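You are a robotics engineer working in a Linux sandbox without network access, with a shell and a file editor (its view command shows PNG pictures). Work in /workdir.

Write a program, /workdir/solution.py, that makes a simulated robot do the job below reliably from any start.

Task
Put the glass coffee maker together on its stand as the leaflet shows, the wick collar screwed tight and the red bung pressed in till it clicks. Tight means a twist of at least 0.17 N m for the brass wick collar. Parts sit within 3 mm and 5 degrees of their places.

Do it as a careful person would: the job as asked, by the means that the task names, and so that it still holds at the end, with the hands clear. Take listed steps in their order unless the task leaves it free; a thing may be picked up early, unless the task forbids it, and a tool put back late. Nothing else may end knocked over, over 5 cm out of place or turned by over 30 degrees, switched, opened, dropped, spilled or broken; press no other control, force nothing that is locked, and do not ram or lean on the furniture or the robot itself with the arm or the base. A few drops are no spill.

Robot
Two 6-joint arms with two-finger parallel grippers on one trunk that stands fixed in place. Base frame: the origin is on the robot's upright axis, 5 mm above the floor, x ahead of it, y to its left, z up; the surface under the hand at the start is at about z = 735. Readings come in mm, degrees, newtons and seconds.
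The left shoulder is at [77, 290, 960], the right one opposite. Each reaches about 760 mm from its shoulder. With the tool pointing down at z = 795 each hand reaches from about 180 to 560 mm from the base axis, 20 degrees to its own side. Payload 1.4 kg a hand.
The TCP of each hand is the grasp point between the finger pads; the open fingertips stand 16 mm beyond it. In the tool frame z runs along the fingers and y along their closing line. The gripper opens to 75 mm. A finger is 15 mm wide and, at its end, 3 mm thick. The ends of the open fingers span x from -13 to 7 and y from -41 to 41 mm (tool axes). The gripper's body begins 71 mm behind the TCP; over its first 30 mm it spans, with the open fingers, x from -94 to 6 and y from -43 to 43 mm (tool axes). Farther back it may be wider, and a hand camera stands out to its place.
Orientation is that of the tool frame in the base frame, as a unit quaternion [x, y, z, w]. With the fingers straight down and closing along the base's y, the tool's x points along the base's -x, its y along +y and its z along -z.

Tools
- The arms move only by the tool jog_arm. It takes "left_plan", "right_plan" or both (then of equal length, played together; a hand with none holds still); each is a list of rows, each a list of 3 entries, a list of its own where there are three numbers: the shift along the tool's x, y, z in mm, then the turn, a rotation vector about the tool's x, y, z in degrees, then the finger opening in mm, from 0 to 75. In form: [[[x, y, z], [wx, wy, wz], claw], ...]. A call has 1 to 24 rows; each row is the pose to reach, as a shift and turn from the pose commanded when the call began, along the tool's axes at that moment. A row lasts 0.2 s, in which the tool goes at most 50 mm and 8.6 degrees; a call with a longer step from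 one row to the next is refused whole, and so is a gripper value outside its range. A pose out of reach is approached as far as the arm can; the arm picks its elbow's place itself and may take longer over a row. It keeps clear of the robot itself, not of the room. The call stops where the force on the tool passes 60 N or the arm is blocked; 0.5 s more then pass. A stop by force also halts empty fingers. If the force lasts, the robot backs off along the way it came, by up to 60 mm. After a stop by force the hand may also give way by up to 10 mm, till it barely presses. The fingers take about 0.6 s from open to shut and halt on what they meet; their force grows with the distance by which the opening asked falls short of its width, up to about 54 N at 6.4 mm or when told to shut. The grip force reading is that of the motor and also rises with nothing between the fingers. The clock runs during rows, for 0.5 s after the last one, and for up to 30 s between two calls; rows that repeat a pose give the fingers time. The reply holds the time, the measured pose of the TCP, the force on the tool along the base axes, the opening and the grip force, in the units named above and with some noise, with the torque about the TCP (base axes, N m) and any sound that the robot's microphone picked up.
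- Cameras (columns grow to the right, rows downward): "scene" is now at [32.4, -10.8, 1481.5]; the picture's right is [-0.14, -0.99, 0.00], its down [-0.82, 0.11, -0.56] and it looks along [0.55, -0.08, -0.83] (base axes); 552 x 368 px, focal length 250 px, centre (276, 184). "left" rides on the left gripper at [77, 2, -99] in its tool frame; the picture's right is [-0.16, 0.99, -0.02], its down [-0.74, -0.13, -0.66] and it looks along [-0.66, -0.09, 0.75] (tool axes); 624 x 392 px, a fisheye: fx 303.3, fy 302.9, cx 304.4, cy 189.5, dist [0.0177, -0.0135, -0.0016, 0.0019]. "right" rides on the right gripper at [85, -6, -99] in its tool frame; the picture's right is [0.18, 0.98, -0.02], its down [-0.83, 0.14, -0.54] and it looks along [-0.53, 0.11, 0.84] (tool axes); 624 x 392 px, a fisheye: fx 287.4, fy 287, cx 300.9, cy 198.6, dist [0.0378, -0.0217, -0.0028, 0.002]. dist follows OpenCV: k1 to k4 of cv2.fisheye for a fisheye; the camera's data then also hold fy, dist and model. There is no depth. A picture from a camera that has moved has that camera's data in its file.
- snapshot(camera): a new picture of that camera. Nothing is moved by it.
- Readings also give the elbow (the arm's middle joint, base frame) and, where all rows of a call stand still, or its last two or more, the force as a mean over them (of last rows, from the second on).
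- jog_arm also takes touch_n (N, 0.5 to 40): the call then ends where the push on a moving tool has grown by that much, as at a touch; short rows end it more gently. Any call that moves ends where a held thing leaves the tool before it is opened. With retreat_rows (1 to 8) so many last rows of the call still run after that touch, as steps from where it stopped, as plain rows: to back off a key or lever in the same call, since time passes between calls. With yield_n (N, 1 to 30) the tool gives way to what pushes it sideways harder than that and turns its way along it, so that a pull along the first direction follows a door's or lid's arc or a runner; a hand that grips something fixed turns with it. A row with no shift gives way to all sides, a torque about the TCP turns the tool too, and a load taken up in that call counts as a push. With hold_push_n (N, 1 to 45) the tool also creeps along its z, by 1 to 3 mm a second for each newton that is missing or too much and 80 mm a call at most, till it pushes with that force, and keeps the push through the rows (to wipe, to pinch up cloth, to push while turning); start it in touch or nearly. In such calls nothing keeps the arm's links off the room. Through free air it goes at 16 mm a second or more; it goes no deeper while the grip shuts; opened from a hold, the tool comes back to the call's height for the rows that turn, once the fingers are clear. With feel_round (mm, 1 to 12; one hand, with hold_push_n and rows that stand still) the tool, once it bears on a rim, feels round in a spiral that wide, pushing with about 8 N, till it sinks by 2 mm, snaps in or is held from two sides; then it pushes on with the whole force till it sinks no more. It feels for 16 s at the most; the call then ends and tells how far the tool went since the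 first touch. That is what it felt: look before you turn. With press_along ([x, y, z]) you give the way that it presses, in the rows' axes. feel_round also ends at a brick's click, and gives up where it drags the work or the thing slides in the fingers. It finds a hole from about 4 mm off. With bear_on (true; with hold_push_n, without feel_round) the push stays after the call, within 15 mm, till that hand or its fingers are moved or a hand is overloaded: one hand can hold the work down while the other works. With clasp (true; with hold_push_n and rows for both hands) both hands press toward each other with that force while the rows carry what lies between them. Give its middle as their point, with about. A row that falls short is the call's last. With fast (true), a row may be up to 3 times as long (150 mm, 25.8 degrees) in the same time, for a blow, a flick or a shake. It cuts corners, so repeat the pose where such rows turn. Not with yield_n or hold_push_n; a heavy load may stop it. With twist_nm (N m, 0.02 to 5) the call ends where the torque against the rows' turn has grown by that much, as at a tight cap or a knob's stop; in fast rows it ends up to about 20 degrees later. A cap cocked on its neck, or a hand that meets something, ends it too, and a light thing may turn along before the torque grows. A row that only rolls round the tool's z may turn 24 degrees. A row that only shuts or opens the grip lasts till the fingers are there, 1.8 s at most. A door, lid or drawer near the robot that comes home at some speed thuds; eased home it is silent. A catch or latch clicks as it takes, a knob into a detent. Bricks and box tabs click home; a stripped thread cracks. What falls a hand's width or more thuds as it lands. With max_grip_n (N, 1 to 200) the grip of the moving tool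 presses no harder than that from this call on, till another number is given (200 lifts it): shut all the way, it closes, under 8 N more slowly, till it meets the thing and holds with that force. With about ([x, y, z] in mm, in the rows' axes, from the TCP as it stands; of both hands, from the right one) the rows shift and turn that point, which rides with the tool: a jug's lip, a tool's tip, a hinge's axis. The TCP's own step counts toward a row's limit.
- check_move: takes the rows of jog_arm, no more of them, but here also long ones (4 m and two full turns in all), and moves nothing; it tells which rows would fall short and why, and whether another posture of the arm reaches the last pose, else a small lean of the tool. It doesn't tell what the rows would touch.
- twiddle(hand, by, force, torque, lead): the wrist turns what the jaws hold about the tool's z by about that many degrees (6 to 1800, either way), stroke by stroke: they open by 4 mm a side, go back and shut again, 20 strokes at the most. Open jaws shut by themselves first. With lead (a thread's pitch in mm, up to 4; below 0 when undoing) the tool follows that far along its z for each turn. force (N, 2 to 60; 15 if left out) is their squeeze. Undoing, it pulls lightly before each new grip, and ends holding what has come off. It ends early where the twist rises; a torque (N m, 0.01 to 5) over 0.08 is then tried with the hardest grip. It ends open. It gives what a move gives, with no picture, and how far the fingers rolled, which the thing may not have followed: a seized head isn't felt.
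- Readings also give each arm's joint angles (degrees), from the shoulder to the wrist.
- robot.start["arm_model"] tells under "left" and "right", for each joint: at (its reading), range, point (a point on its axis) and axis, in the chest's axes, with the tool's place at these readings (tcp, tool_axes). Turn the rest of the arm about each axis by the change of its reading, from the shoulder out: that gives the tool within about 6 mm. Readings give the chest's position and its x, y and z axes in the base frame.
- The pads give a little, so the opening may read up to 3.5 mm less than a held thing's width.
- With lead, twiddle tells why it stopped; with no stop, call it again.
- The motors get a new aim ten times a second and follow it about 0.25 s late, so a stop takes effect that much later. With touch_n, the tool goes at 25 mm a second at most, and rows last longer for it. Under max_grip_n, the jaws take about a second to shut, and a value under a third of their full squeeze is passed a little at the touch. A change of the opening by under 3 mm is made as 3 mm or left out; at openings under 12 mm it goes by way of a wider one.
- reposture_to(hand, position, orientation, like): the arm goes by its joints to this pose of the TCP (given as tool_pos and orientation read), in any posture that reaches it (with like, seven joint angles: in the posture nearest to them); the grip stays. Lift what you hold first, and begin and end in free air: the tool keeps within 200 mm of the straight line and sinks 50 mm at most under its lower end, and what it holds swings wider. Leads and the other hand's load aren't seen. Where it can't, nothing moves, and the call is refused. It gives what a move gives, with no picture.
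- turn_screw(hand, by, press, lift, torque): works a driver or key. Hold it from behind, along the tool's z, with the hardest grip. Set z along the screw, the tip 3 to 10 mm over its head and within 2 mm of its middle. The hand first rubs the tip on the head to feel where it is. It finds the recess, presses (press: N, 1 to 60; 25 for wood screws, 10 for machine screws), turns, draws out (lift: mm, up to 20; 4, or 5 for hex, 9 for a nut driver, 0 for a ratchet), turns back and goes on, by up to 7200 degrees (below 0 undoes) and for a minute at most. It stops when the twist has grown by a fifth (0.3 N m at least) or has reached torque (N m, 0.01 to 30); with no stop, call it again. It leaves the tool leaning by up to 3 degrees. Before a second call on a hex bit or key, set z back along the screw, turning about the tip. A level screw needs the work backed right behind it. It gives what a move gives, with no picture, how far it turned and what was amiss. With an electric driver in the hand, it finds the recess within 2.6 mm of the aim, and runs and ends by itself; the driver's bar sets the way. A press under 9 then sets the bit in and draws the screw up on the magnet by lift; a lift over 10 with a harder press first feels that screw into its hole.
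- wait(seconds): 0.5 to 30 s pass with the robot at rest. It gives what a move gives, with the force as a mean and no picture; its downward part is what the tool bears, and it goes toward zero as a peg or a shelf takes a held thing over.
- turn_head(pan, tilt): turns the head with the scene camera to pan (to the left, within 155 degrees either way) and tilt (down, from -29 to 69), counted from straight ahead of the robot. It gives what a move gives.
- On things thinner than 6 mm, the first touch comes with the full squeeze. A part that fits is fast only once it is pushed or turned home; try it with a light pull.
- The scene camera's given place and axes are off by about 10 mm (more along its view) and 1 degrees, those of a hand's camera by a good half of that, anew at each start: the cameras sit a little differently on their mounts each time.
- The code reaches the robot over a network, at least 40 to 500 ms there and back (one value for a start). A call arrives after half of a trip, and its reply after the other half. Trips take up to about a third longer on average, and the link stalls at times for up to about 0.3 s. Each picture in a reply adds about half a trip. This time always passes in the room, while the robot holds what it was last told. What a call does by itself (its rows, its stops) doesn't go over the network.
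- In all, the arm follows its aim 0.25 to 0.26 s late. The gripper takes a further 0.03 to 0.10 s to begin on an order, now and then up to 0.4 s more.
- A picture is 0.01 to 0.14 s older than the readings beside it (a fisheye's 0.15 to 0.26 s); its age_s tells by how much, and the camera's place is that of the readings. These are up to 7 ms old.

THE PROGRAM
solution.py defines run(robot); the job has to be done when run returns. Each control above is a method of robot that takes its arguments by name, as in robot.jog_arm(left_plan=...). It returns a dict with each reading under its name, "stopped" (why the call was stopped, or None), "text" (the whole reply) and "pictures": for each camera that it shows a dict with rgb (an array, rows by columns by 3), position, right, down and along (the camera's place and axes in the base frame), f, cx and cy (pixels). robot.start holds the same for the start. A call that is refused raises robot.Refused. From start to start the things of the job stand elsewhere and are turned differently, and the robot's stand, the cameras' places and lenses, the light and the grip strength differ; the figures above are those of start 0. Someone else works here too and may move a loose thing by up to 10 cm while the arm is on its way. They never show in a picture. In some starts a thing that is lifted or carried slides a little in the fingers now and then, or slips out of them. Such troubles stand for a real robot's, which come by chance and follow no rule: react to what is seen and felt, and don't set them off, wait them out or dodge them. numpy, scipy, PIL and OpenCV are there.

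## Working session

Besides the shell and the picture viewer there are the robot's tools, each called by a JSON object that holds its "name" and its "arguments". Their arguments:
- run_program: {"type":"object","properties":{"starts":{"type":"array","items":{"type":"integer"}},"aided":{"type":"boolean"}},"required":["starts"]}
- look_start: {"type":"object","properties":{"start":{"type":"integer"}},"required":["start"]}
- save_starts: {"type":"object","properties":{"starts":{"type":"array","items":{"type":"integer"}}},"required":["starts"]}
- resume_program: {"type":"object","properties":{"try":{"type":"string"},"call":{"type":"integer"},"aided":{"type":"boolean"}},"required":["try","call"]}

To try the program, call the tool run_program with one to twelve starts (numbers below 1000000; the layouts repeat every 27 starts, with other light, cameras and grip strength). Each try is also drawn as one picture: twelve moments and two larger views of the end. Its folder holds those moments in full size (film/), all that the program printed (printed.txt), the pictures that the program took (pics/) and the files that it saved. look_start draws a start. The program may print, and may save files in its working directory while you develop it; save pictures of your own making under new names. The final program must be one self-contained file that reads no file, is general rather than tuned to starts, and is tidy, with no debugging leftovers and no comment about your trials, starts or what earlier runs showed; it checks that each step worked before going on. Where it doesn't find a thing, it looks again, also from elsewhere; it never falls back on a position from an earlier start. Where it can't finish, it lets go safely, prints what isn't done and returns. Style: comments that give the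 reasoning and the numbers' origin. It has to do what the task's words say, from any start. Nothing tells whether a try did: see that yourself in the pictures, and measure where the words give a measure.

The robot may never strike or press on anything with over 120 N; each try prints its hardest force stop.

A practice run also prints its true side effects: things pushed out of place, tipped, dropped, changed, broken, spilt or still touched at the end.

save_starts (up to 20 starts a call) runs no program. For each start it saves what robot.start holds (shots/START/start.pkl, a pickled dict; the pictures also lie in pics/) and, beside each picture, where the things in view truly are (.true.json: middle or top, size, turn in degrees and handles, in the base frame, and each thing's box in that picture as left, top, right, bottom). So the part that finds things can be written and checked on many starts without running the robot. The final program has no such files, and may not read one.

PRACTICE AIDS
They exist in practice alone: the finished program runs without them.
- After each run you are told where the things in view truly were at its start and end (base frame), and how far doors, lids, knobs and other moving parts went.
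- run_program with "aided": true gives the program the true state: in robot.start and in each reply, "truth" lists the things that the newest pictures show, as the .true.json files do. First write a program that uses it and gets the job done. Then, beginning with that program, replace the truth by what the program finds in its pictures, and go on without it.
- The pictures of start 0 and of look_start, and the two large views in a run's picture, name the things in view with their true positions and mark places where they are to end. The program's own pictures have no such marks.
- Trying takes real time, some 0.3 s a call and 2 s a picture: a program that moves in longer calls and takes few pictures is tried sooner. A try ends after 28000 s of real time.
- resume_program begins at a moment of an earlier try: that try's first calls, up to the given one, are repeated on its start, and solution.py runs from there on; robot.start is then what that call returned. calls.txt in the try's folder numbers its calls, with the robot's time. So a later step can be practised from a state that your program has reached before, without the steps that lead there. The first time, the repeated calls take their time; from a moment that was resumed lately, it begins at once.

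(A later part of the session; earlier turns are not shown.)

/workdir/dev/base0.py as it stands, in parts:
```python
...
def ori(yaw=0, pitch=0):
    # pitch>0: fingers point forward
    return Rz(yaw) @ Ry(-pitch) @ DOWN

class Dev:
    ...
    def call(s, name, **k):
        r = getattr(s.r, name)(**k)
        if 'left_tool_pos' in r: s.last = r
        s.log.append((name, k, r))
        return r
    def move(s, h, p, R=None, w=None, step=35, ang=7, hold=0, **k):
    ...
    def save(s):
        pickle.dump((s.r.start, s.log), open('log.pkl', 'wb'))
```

```bash
cd /workdir; ls -R runs | head -70; head -c 4000 runs/002_start0/printed.txt; cat runs/002_start0/calls.txt
```

```text
runs:
002_start0

runs/002_start0:
calls.txt
film
film.png
log.pkl
pics
printed.txt
solution.py

runs/002_start0/film:
00_0s.png
01_0s.png
02_6s.png
03_6s.png
04_6s.png
05_13s.png
06_13s.png
07_18s.png
08_18s.png
09_18s.png
10_18s.png
11_18s.png

runs/002_start0/pics:
000_left.json
000_left.png
000_right.json
000_right.png
000_scene.json
000_scene.png
002_left.json
002_left.png
004_left.json
004_left.png
007_left.json
007_left.png
009_left.json
009_left.png
011_left.json
011_left.png
014_left.json
014_left.png
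016_left.json
016_left.png
/workdir/runs/002_start0 ['.link', 'solution.py', 'printed.txt', 'pics'] True
[{'name': 'coffee maker stand', 'centre': [521.0, -139.0, 780.0], 'size': [116.0, 170.0, 90.0], 'yaw': -68.0, 'tilt': 0, 'foot_top_z': [735.0, 825.0]}, {'name': 'copper spirit burner', 'centre': [402.0, -326.0, 754.0], 'size': [52.0, 52.0, 38.0], 'yaw': -110.0, 'tilt': 0, 'foot_top_z': [735.0, 773.0]}, {'name': 'glass globe', 'centre': [481.0, 211.0, 798.0], 'size': [88.0, 83.0, 125.0], 'yaw': -94.0, 'tilt': 0, 'foot_top_z': [735.0, 860.0]}, {'name': 'glass funnel', 'centre': [585.0, -363.0, 846.0], 'size': [74.0, 74.0, 192.0], 'yaw': -88.0, 'tilt': 0, 'foot_top_z': [750.0, 942.0]}, {'name': 'blue filter rod', 'centre': [582.0, -273.0, 801.0], 'size': [22.0, 22.0, 98.0], 'yaw': -88.0, 'tilt': 0, 'foot_top_z': [752.0, 850.0]}, {'name': 'black funnel lid', 'centre': [390.0, 116.0, 753.0], 'size': [76.0, 76.0, 35.0], 'yaw': -119.0, 'tilt': 0, 'foot_top_z': [735.0, 770.0]}, {'name': 'brass wick collar', 'centre': [497.0, 34.0, 746.0], 'size': [30.0, 30.0, 22.0], 'yaw': -81.0, 'tilt': 0, 'foot_top_z': [735.0, 757.0]}, {'name': 'red rubber bung', 'centre': [396.0, 20.0, 749.0], 'size': [44.0, 44.0, 27.0], 'yaw': -116.0, 'tilt': 0, 'foot_top_z': [735.0, 762.0]}]
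time_s: 1.7
left_tool_pos: [400.5, 251.6, 999.3]
left_orientation: [-0.002, 0.966, 0.0, 0.258]
left_force: [5.2, -1.0, 2.5]
left_wrist_torque: [0.07, 0.07, 0.07]
left_width: 74.9
left_grasp_force: 0.0
left_joint angles: [9.3, -1.9, 0.0, 104.3, 48.1, 94.6, 8.2]
left_elbow: [71.0, 298.0, 1223.9]
right_tool_pos: [299.4, -554.7, 957.1]
right_orientation: [0.002, 1.0, -0.006, -0.001]
right_force: [0.0, 0.6, -0.5]
right_wrist_torque: [0.04, 0.04, -0.02]
right_width: 74.9
right_grasp_force: 0.0
right_joint angles: [-41.7, 23.9, 0.0, 80.7, 74.9, 90.6, -41.5]
right_elbow: [154.9, -385.0, 1201.0]
left joints allow a turn about the tool's z of: [130.0, -110.0]
chest position: [0.1, -0.1, 959.8]
chest axes: [[1.0, 0.0, 0.0], [0.0, 1.0, 0.0], [0.0, 0.0, 1.0]]
head pan, tilt: [-7.8, 56.3] [] ['stopped', 'text', 'time_s', 'left_tool_pos', 'left_orientation', 'left_force', 'left_wrist_torque', 'left_width', 'left_grasp_force', 'left_joint angles', 'left_elbow', 'right_tool_pos', 'right_orientation', 'right_force', 'right_wrist_torque', 'right_width', 'right_grasp_force', 'right_joint angles', 'right_elbow', "left joints allow a turn about the tool's z of", 'chest position', 'chest axes', 'head pan, tilt', 'truth', 'pictures']
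taken ['left'] ['stopped', 'text', 'taken', 'truth', 'pictures']
time_s: 4.4
left_tool_pos: [580.5, 319.3, 959.4]
left_orientation: [-0.002, 0.865, 0.001, 0.501]
left_force: [1.2, -0.5, 1.4]
left_wrist_torque: [-0.03, 0.15, 0.05]
left_width: 74.9
left_grasp_force: 0.1
left_joint angles: [-2.7, 17.7, 0.0, 108.1, -5.9, 87.9, -1.2]
left_elbow: [160.0, 304.9, 1211.9]
right_tool_pos: [299.4, -554.7, 957.1]
right_orientation: [0.002, 1.0, -0.006, -0.001]
right_force: [-0.7, -0.3, 1.2]
right_wrist_torque: [0.05, 0.02, -0.02]
right_width: 74.9
right_grasp_force: 0.0
right_joint angles: [-41.7, 23.9, 0.0, 80.7, 74.9, 90.6, -41.5]
right_elbow: [154.9, -385.0, 1201.0]
left joints allow a turn about the tool's z of: [120.0, -120.0]
chest position: [0.1, -0.1, 959.8]
chest axes: [[1.0, 0.0, 0.0], [0.0, 1.0, 0.0], [0.0, 0.0, 1.0]]
head pan, tilt: [-7.8, 56.3]
time_s: 6.4
left_tool_pos: [581.0, 319.8, 911.9]
left_orientation: [-0.002, 0.865, 0.001, 0.502]
left_force: [-5.8, -0.9, 1.1]
left_wrist_torque: [0.0, 0.09, 0.0]
left_width: 74.9
left_grasp_force: 0.1
left_joint angles: [-2.8, 22.6, 0.0, 113.5, -16.3, 87.8, -1.2]
left_elbow: [181.0, 305.9, 1204.0]
right_tool_pos: [299.4, -554.7, 957.1]
right_orientation: [0.002, 1.0, -0.006, -0.001]
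right_force: [-0.1, 0.5, 0.1]
right_wrist_torque: [-0.01, 0.06, 0.03]
right_width: 74.9
right_grasp_force: 0.1
right_joint angles: [-41.7, 23.9, 0.0, 80.7, 74.9, 90.6, -41.5]
right_elbow: [154.9, -385.0, 1201.0]
left joints allow a turn about the tool's z of: [110.0, -120.1 1.7 s jog_arm
2 2.1 s snapshot
3 4.4 s jog_arm
4 4.9 s snapshot
5 6.4 s jog_arm
6 6.8 s snapshot
7 8.7 s jog_arm
8 9.1 s snapshot
9 10.6 s jog_arm
10 11.0 s snapshot
11 12.9 s jog_arm
12 13.3 s snapshot
13 15.0 s jog_arm
14 15.4 s snapshot
15 18.1 s jog_arm
```

View /workdir/runs/002_start0/film.png

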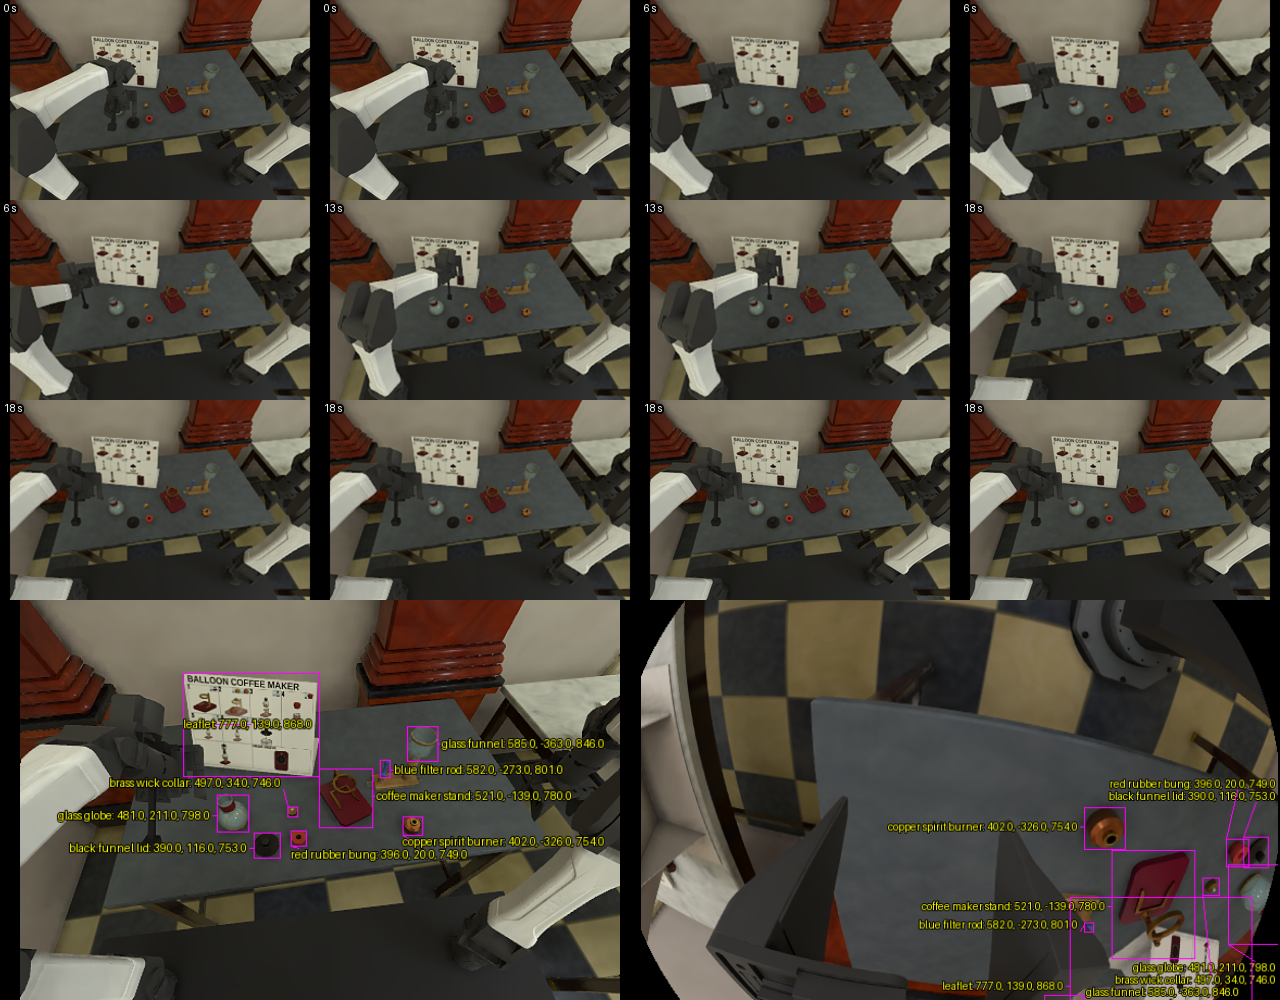

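```bash
cd /workdir; cat > dev/mont.py <<'EOF'
import sys, cv2, numpy as np
# usage: mont.py out cols scale rot files...
out, cols, sc, rot = sys.argv[1], int(sys.argv[2]), float(sys.argv[3]), int(sys.argv[4])
ims=[]
for f in sys.argv[5:]:
    im=cv2.imread(f)
    if rot and 'scene' not in f and 'film' not in f: im=im[::-1,::-1].copy()
    im=cv2.resize(im,None,fx=sc,fy=sc,interpolation=cv2.INTER_CUBIC if sc>1 else cv2.INTER_AREA)
    cv2.putText(im,f.split('/')[-1][:-4],(4,14),0,0.5,(0,255,255),1)
    ims.append(im)
H=max(i.shape[0] for i in ims);W=max(i.shape[1] for i in ims)
rows=-(-len(ims)//cols)
g=np.zeros((rows*H,cols*W,3),np.uint8)
for k,i in enumerate(ims): g[k//cols*H:k//cols*H+i.shape[0],k%cols*W:k%cols*W+i.shape[1]]=i
cv2.imwrite(out,g)
EOF
python3 dev/mont.py v/a.png 3 1 1 runs/002_start0/pics/0{04,07,09,11,14,16}_left.png
```

```text
(no output)
```

View /workdir/v/a.png

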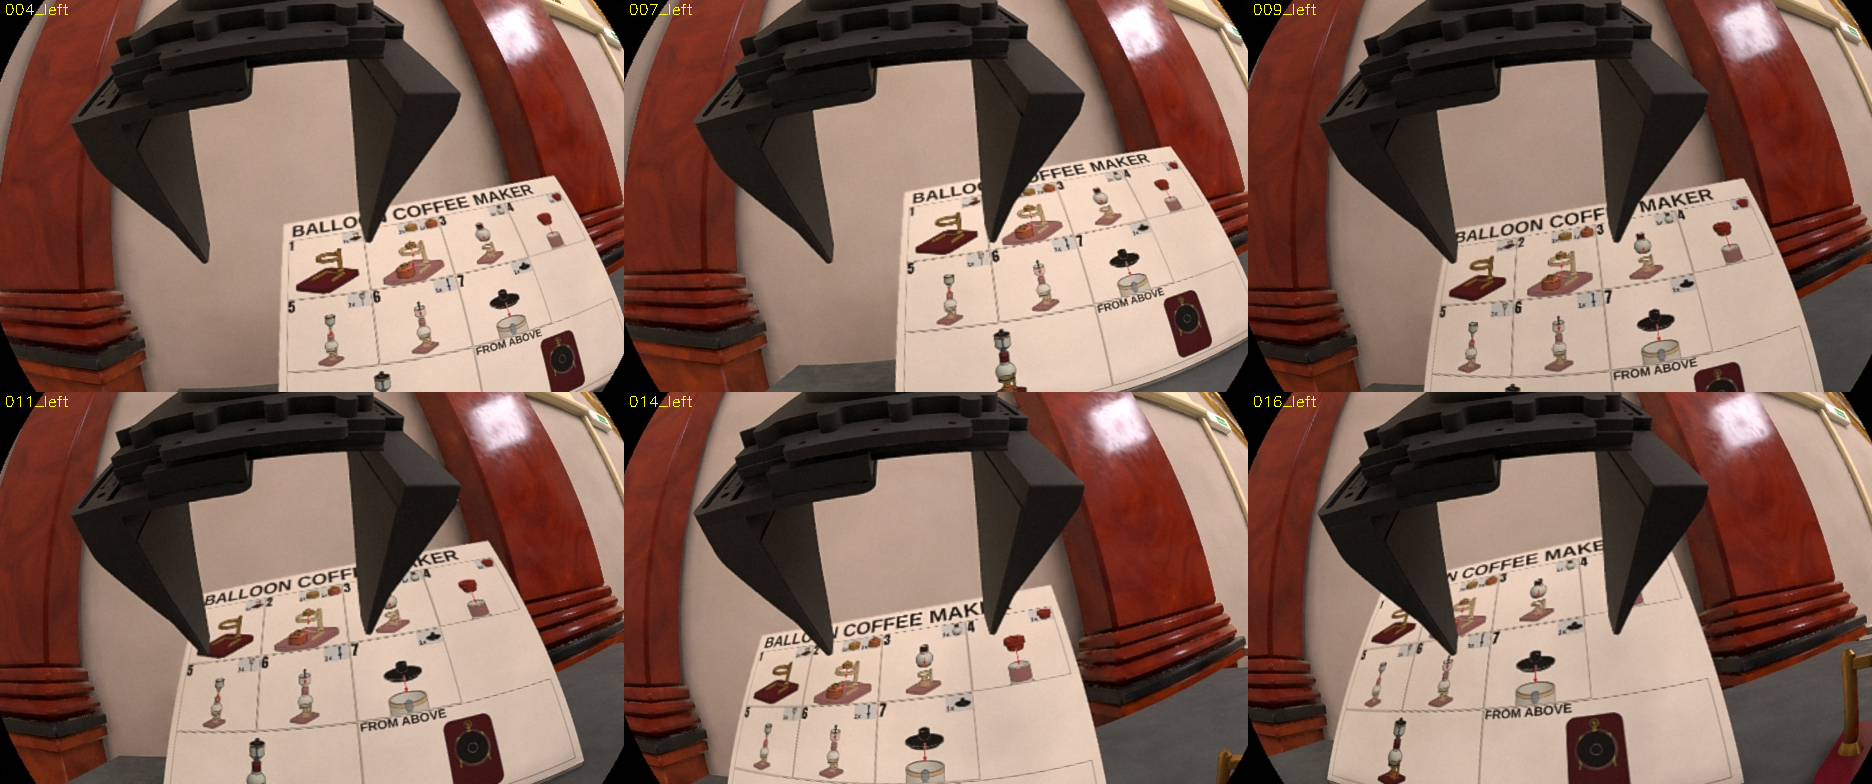

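```bash
cd /workdir; cat > dev/cam.py <<'EOF'
import numpy as np, json, cv2
class Cam:
    def __init__(s, p):
        s.p=np.array(p['position'],float); s.R=np.array([p['right'],p['down'],p['along']],float).T
        s.f=np.array([p['f'],p.get('fy',p['f'])]); s.c=np.array([p['cx'],p['cy']]); s.k=np.array(p['dist']) if 'dist' in p else None
    def proj(s,X):
        q=(np.asarray(X,float)-s.p)@s.R
        if s.k is None: return q[...,:2]/q[...,2:]*s.f+s.c
        r=np.linalg.norm(q[...,:2],axis=-1); t=np.arctan2(r,q[...,2]); t2=t*t
        td=t*(1+t2*(s.k[0]+t2*(s.k[1]+t2*(s.k[2]+t2*s.k[3]))))
        return q[...,:2]*(td/np.maximum(r,1e-9))[...,None]*s.f+s.c
    def ray(s,uv):
        m=(np.asarray(uv,float)-s.c)/s.f
        if s.k is None:
            q=np.concatenate([m,np.ones_like(m[...,:1])],-1)
        else:
            td=np.linalg.norm(m,axis=-1); t=td.copy()
            for _ in range(8):
                t2=t*t; t=td/(1+t2*(s.k[0]+t2*(s.k[1]+t2*(s.k[2]+t2*s.k[3]))))
            q=np.concatenate([m*(np.sin(t)/np.maximum(td,1e-9))[...,None],np.cos(t)[...,None]],-1)
        q=q@s.R.T
        return q/np.linalg.norm(q,axis=-1,keepdims=True)
def tri(obs):
    A=np.zeros((3,3));b=np.zeros(3)
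    for c,uv in obs:
        d=c.ray(uv);M=np.eye(3)-np.outer(d,d);A+=M;b+=M@c.p
    return np.linalg.solve(A,b)
EOF
python3 -c "
import sys; sys.path.insert(0,'dev')
from cam import *
C={k:Cam(json.load(open(f'runs/002_start0/pics/{k:03d}_left.json'))) for k in (4,7,9,11,14,16)}
def u(x,y): return (623-x%624,391-y%392)
print('TL',tri([(C[4],u(284,224)),(C[7],u(905,192)),(C[14],u(761,635))]))
print('TR',tri([(C[4],u(554,176)),(C[7],u(1171,147)),(C[14],u(1052,586)),(C[11],u(488,541))]))
print('above',tri([(C[4],u(563,358)),(C[7],u(1187,318)),(C[16],u(1595,749)),(C[11],u(472,747))]))
print('lid',tri([(C[4],u(504,299)),(C[7],u(1124,258)),(C[16],u(1535,663)),(C[11],u(402,671))]))
"

```

```text
TL [ 883.02171097  336.20888271 1002.67400618]
TR [ 785.55137472  -71.87325794 1001.11389127]
above [690.75642787  66.27056212 786.31725977]
lid [746.13746604 104.31332965 862.74493746]
```

```bash
cd /workdir; cat > dev/e2.py <<'EOF'
def run(robot):
    d = Dev(robot)
    TL = np.array([883,336,1002.]); TR = np.array([785.5,-72,1001]); P = np.array([690.8,66.3,786.3])
    u = (TR-TL)/np.linalg.norm(TR-TL); v = P-TL; v -= u*(u@v); v/=np.linalg.norm(v); n = np.cross(v,u)
    if n[0]>0: n=-n
    print(u,v,n)
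    try:
        r = d.move('left', [500, 250, 1000], ori(-10, 45))
        for (a,b) in [(60,55),(160,55),(255,55),(355,55),(255,150),(160,150),(60,150),(110,235),(300,235)]:
            p = TL+u*a+v*b+n*42
            r = d.move('left', p, ori(-13, 50)); print(p, r['left_tool_pos'])
            d.call('snapshot', camera='left')
        d.move('left', [600, 60, 960], ori(0, 40))
        # stand, seen from several sides
        for p,o in [([470,-110,870],ori(-20,0)),([440,-60,800],ori(-50,35)),([500,-20,800],ori(-85,35)),([490,-20,900],ori(-20,0)),
                    ([480,34,800],ori(0,0)),([460,34,775],ori(0,35)),([380,20,800],ori(0,0)),([360,20,775],ori(0,35)),([350,116,800],ori(0,35)),([370,116,820],ori(0,0)),
                    ([400,211,900],ori(0,0)),([470,211,900],ori(0,0)),([400,211,870],ori(0,35)),([400,211,830],ori(0,45)),([350,250,950],ori(0,0))]:
            r = d.move('left', p, o); print(p, r['left_tool_pos'])
            d.call('snapshot', camera='left')
        for p,o in [([385,-326,900],ori(0,0)),([385,-326,810],ori(0,0)),([360,-326,790],ori(0,35)),([400,-300,850],ori(0,35)),([520,-273,830],ori(0,45)),([510,-363,830],ori(0,45)),([500,-363,920],ori(0,45)),([500,-363,990],ori(0,20)),([565,-363,990],ori(0,0)),([450,-200,960],ori(0,0)),([450,-220,830],ori(55,35))]:
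            r = d.move('right', p, o); print(p, r['right_tool_pos'])
            d.call('snapshot', camera='right')
    finally:
        d.save()
EOF
cat dev/base0.py dev/e2.py > solution.py
```

```text
(no output)
```

{"name": "run_program", "arguments": {"starts": [0], "aided": true}}

```text
start 0: the program ran to its end; ended at 89 s after 72 calls; force stops 0; side effects: none; picture: runs/003_start0/film.png
truly, at the start (base frame, mm): coffee maker stand middle [521.0, -139.0, 780.0], turned -68.0 degrees; copper spirit burner middle [402.0, -326.0, 754.0], turned -110.0 degrees; glass globe middle [481.0, 211.0, 798.0], turned -94.0 degrees; glass funnel middle [585.0, -363.0, 846.0], turned -88.0 degrees; blue filter rod middle [582.0, -273.0, 801.0], turned -88.0 degrees; black funnel lid middle [390.0, 116.0, 753.0], turned -119.0 degrees; brass wick collar middle [497.0, 34.0, 746.0], turned -81.0 degrees; red rubber bung middle [396.0, 20.0, 749.0], turned -116.0 degrees
truly, at the end (base frame, mm): coffee maker stand middle [521.0, -139.0, 780.0], turned -68.0 degrees; copper spirit burner middle [402.0, -326.0, 754.0], turned -110.0 degrees; glass globe middle [481.0, 211.0, 798.0], turned -94.0 degrees; glass funnel middle [585.0, -363.0, 846.0], turned -88.0 degrees; blue filter rod middle [582.0, -273.0, 801.0], turned -88.0 degrees; black funnel lid middle [334.0, 116.0, 753.0], turned -120.0 degrees; brass wick collar middle [497.0, 34.0, 746.0], turned -81.0 degrees; red rubber bung middle [396.0, 20.0, 749.0], turned -116.0 degrees
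[-0.23242549 -0.97261128 -0.00238385] [-0.48623709  0.11831837 -0.86577956] [-0.84234902  0.20007012  0.50041989]
[806.93277133 292.55377867 975.25672843] [695.8, 275.6, 983.2]
[783.69022227 195.29265033 975.01834331] [675.5, 180.2, 979.5]
[761.60980067 102.89457841 974.79187745] [655.0, 87.5, 984.6]
[738.36725162   5.63345007 974.55349233] [643.6, 43.3, 984.1]
[715.41727666 114.13482387 892.54281905] [615.0, 152.2, 898.7]
[737.49769826 206.5328958  892.76928491] [635.6, 247.3, 904.7]
[760.74024732 303.79402414 893.00767003] [656.0, 346.1, 906.5]
[707.78881973 265.2205217  819.29721469] [602.3, 306.7, 829.2]
[663.62797653  80.42437785 818.84428297] [563.3, 118.8, 835.5]
[470, -110, 870] [393.1, -46.0, 898.1]
[440, -60, 800] [365.8, 0.1, 821.8]
[500, -20, 800] [421.8, 45.4, 830.9]
[490, -20, 900] [404.1, 44.7, 928.6]
[480, 34, 800] [400.2, 94.2, 827.7]
[460, 34, 775] [382.3, 94.3, 798.4]
[380, 20, 800] [299.1, 75.6, 818.6]
[360, 20, 775] [289.4, 74.3, 801.0]
[350, 116, 800] [276.0, 168.6, 825.1]
[370, 116, 820] [298.4, 172.4, 843.8]
[400, 211, 900] [331.8, 271.8, 914.1]
[470, 211, 900] [401.3, 275.4, 905.8]
[400, 211, 870] [331.0, 271.0, 886.4]
[400, 211, 830] [323.8, 271.2, 846.6]
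[350, 250, 950] [289.3, 307.5, 972.4]
[385, -326, 900] [383.6, -324.2, 900.7]
[385, -326, 810] [386.4, -325.9, 812.7]
[360, -326, 790] [360.6, -325.2, 789.9]
[400, -300, 850] [398.4, -299.6, 847.4]
[520, -273, 830] [519.1, -273.9, 830.8]
[510, -363, 830] [511.7, -363.3, 828.5]
[500, -363, 920] [500.9, -361.1, 916.3]
[500, -363, 990] [499.8, -361.8, 990.6]
[565, -363, 990] [521.1, -360.5, 996.1]
[450, -200, 960] [417.9, -198.1, 932.9]
[450, -220, 830] [446.7, -218.5, 808.0]
```

```bash
cd /workdir; ls runs/003_start0/pics | grep png | tr '\n' ' '; F=($(ls runs/003_start0/pics/*_left.png)); python3 dev/mont.py v/a.png 3 1 1 ${F[@]:1:9};  python3 dev/mont.py v/b.png 3 1 1 ${F[@]:10:15}; F=($(ls runs/003_start0/pics/*_right.png)); python3 dev/mont.py v/c.png 3 1 1 ${F[@]:1:12}
```

```text
000_left.png 000_right.png 000_scene.png 003_left.png 006_left.png 008_left.png 010_left.png 013_left.png 015_left.png 017_left.png 020_left.png 022_left.png 026_left.png 029_left.png 031_left.png 034_left.png 036_left.png 038_left.png 041_left.png 043_left.png 046_left.png 048_left.png 050_left.png 053_left.png 055_left.png 058_left.png 060_left.png 063_right.png 065_right.png 067_right.png 070_right.png 072_right.png 074_right.png 077_right.png 079_right.png 081_right.png 084_right.png 086_right.png 
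```

View /workdir/v/a.png

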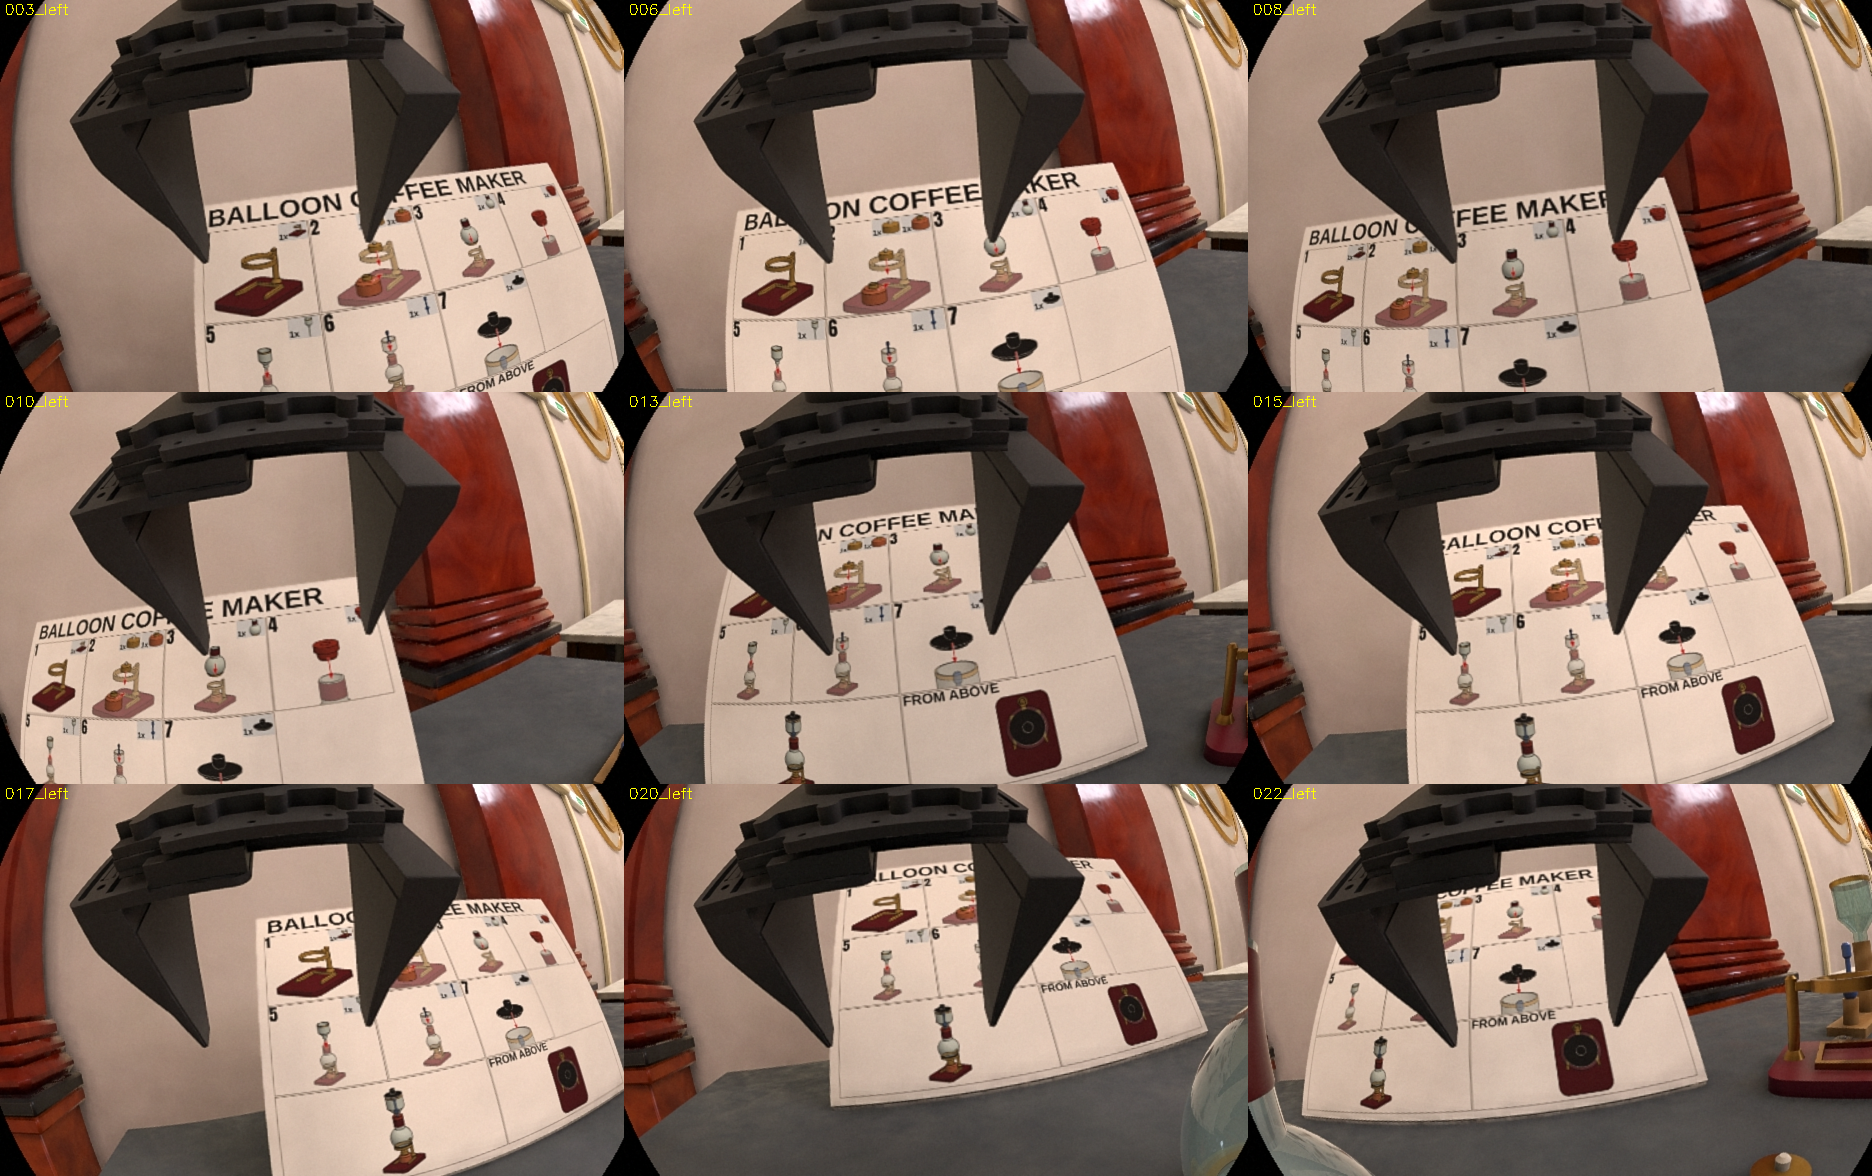

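View /workdir/v/b.png

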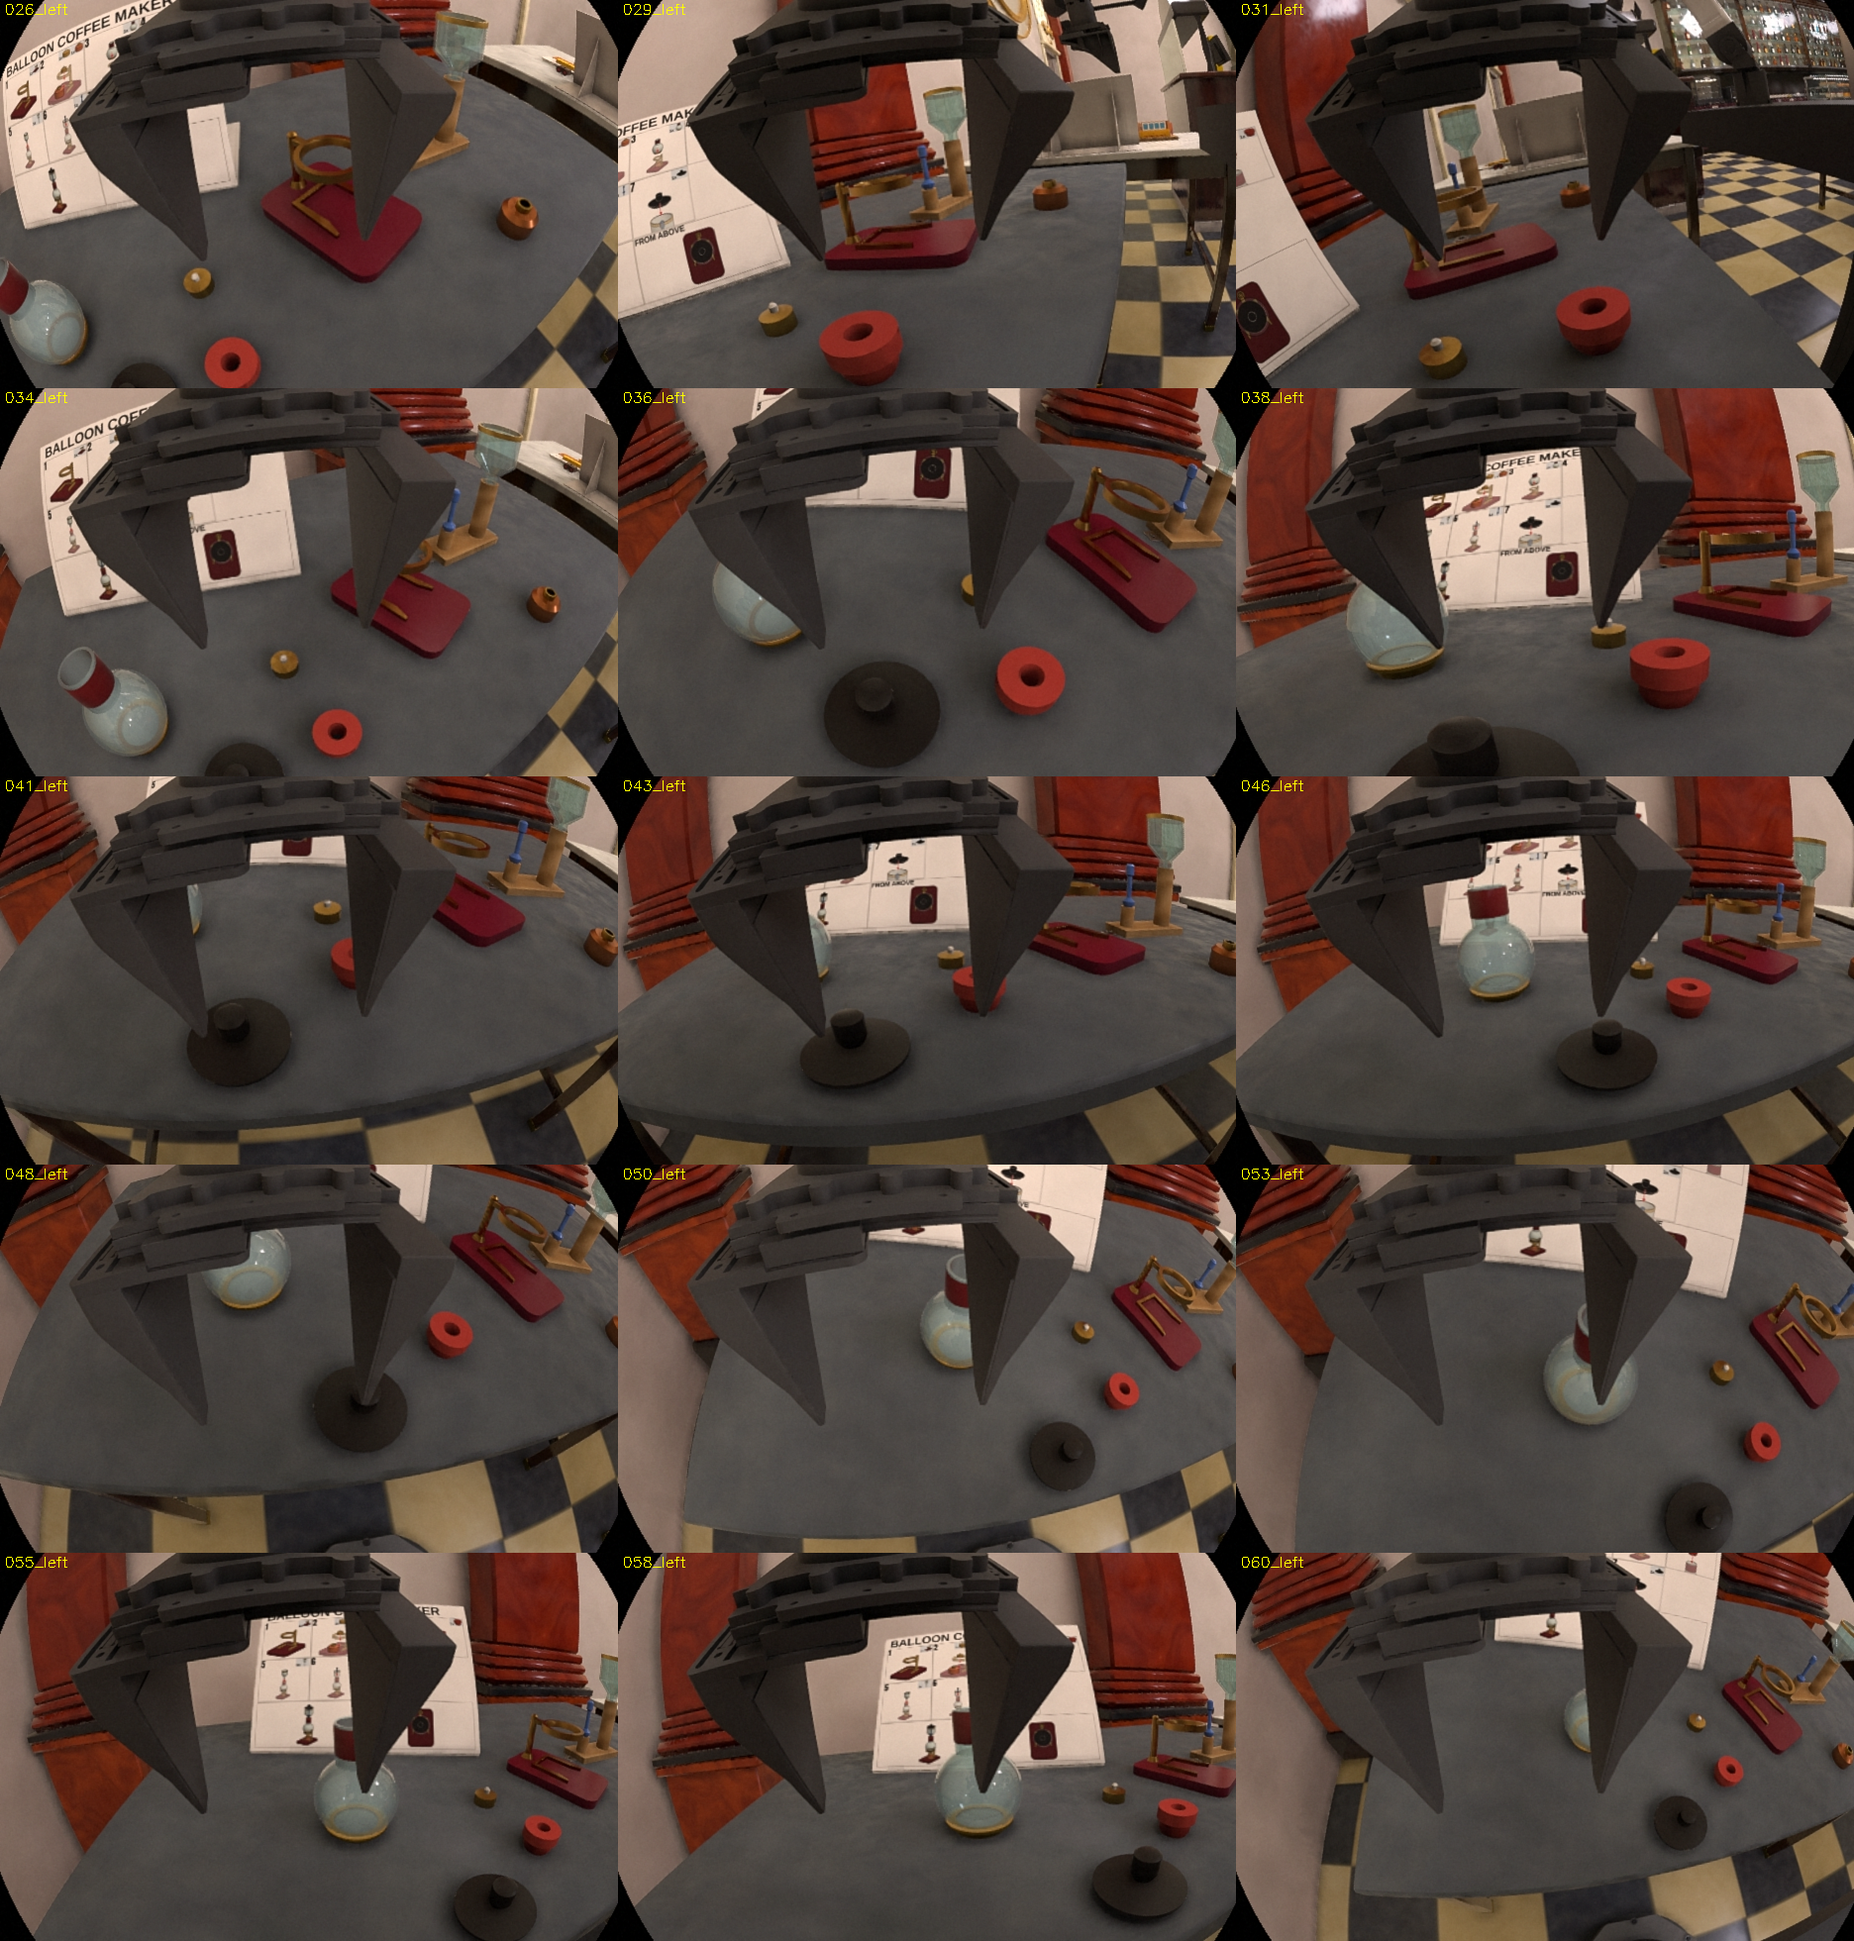

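View /workdir/v/c.png

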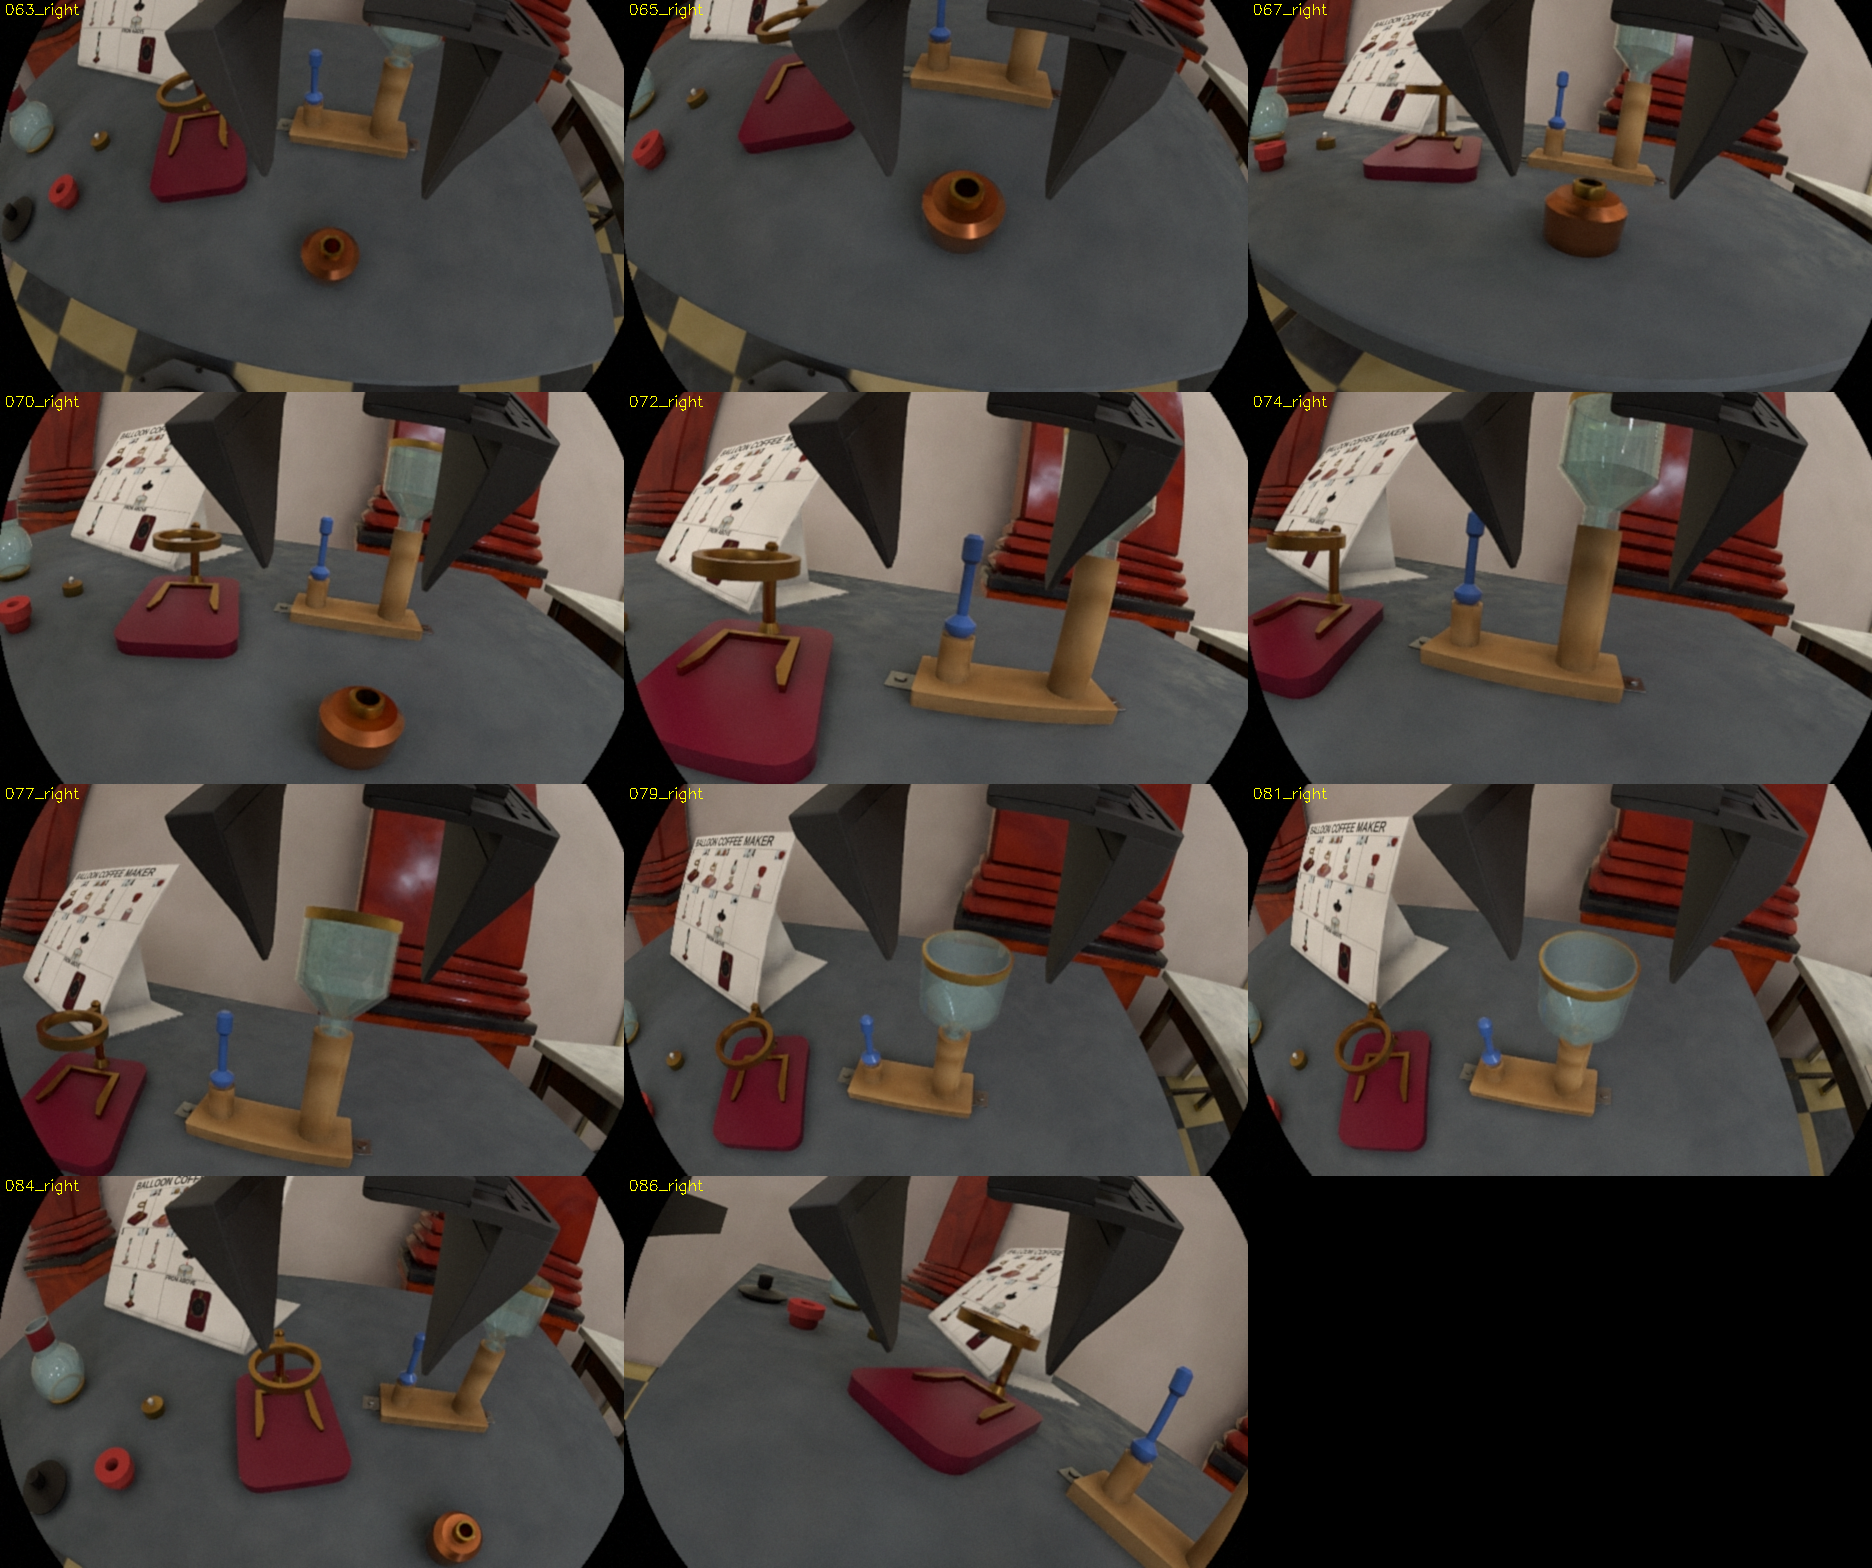

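```bash
cd /workdir; python3 -c "
import cv2,numpy as np
def crop(n,x,y,w,h,sc):
    im=cv2.imread(f'runs/003_start0/pics/{n:03d}_left.png')[::-1,::-1]
    c=im[y:y+h,x:x+w]; c=cv2.resize(c,None,fx=sc,fy=sc,interpolation=cv2.INTER_LANCZOS4)
    o=np.zeros((480,480,3),np.uint8); o[:c.shape[0],:c.shape[1]]=c[:480,:480]; return o
a=[crop(6,200,205,120,120,4),crop(8,215,225,96,96,5),crop(10,280,225,96,96,5),crop(15,175,220,96,96,5),crop(15,275,220,96,96,5),crop(17,345,295,96,96,5)]
cv2.imwrite('v/a.png',np.vstack([np.hstack(a[:3]),np.hstack(a[3:])]))
"
```

```text
(no output)
```

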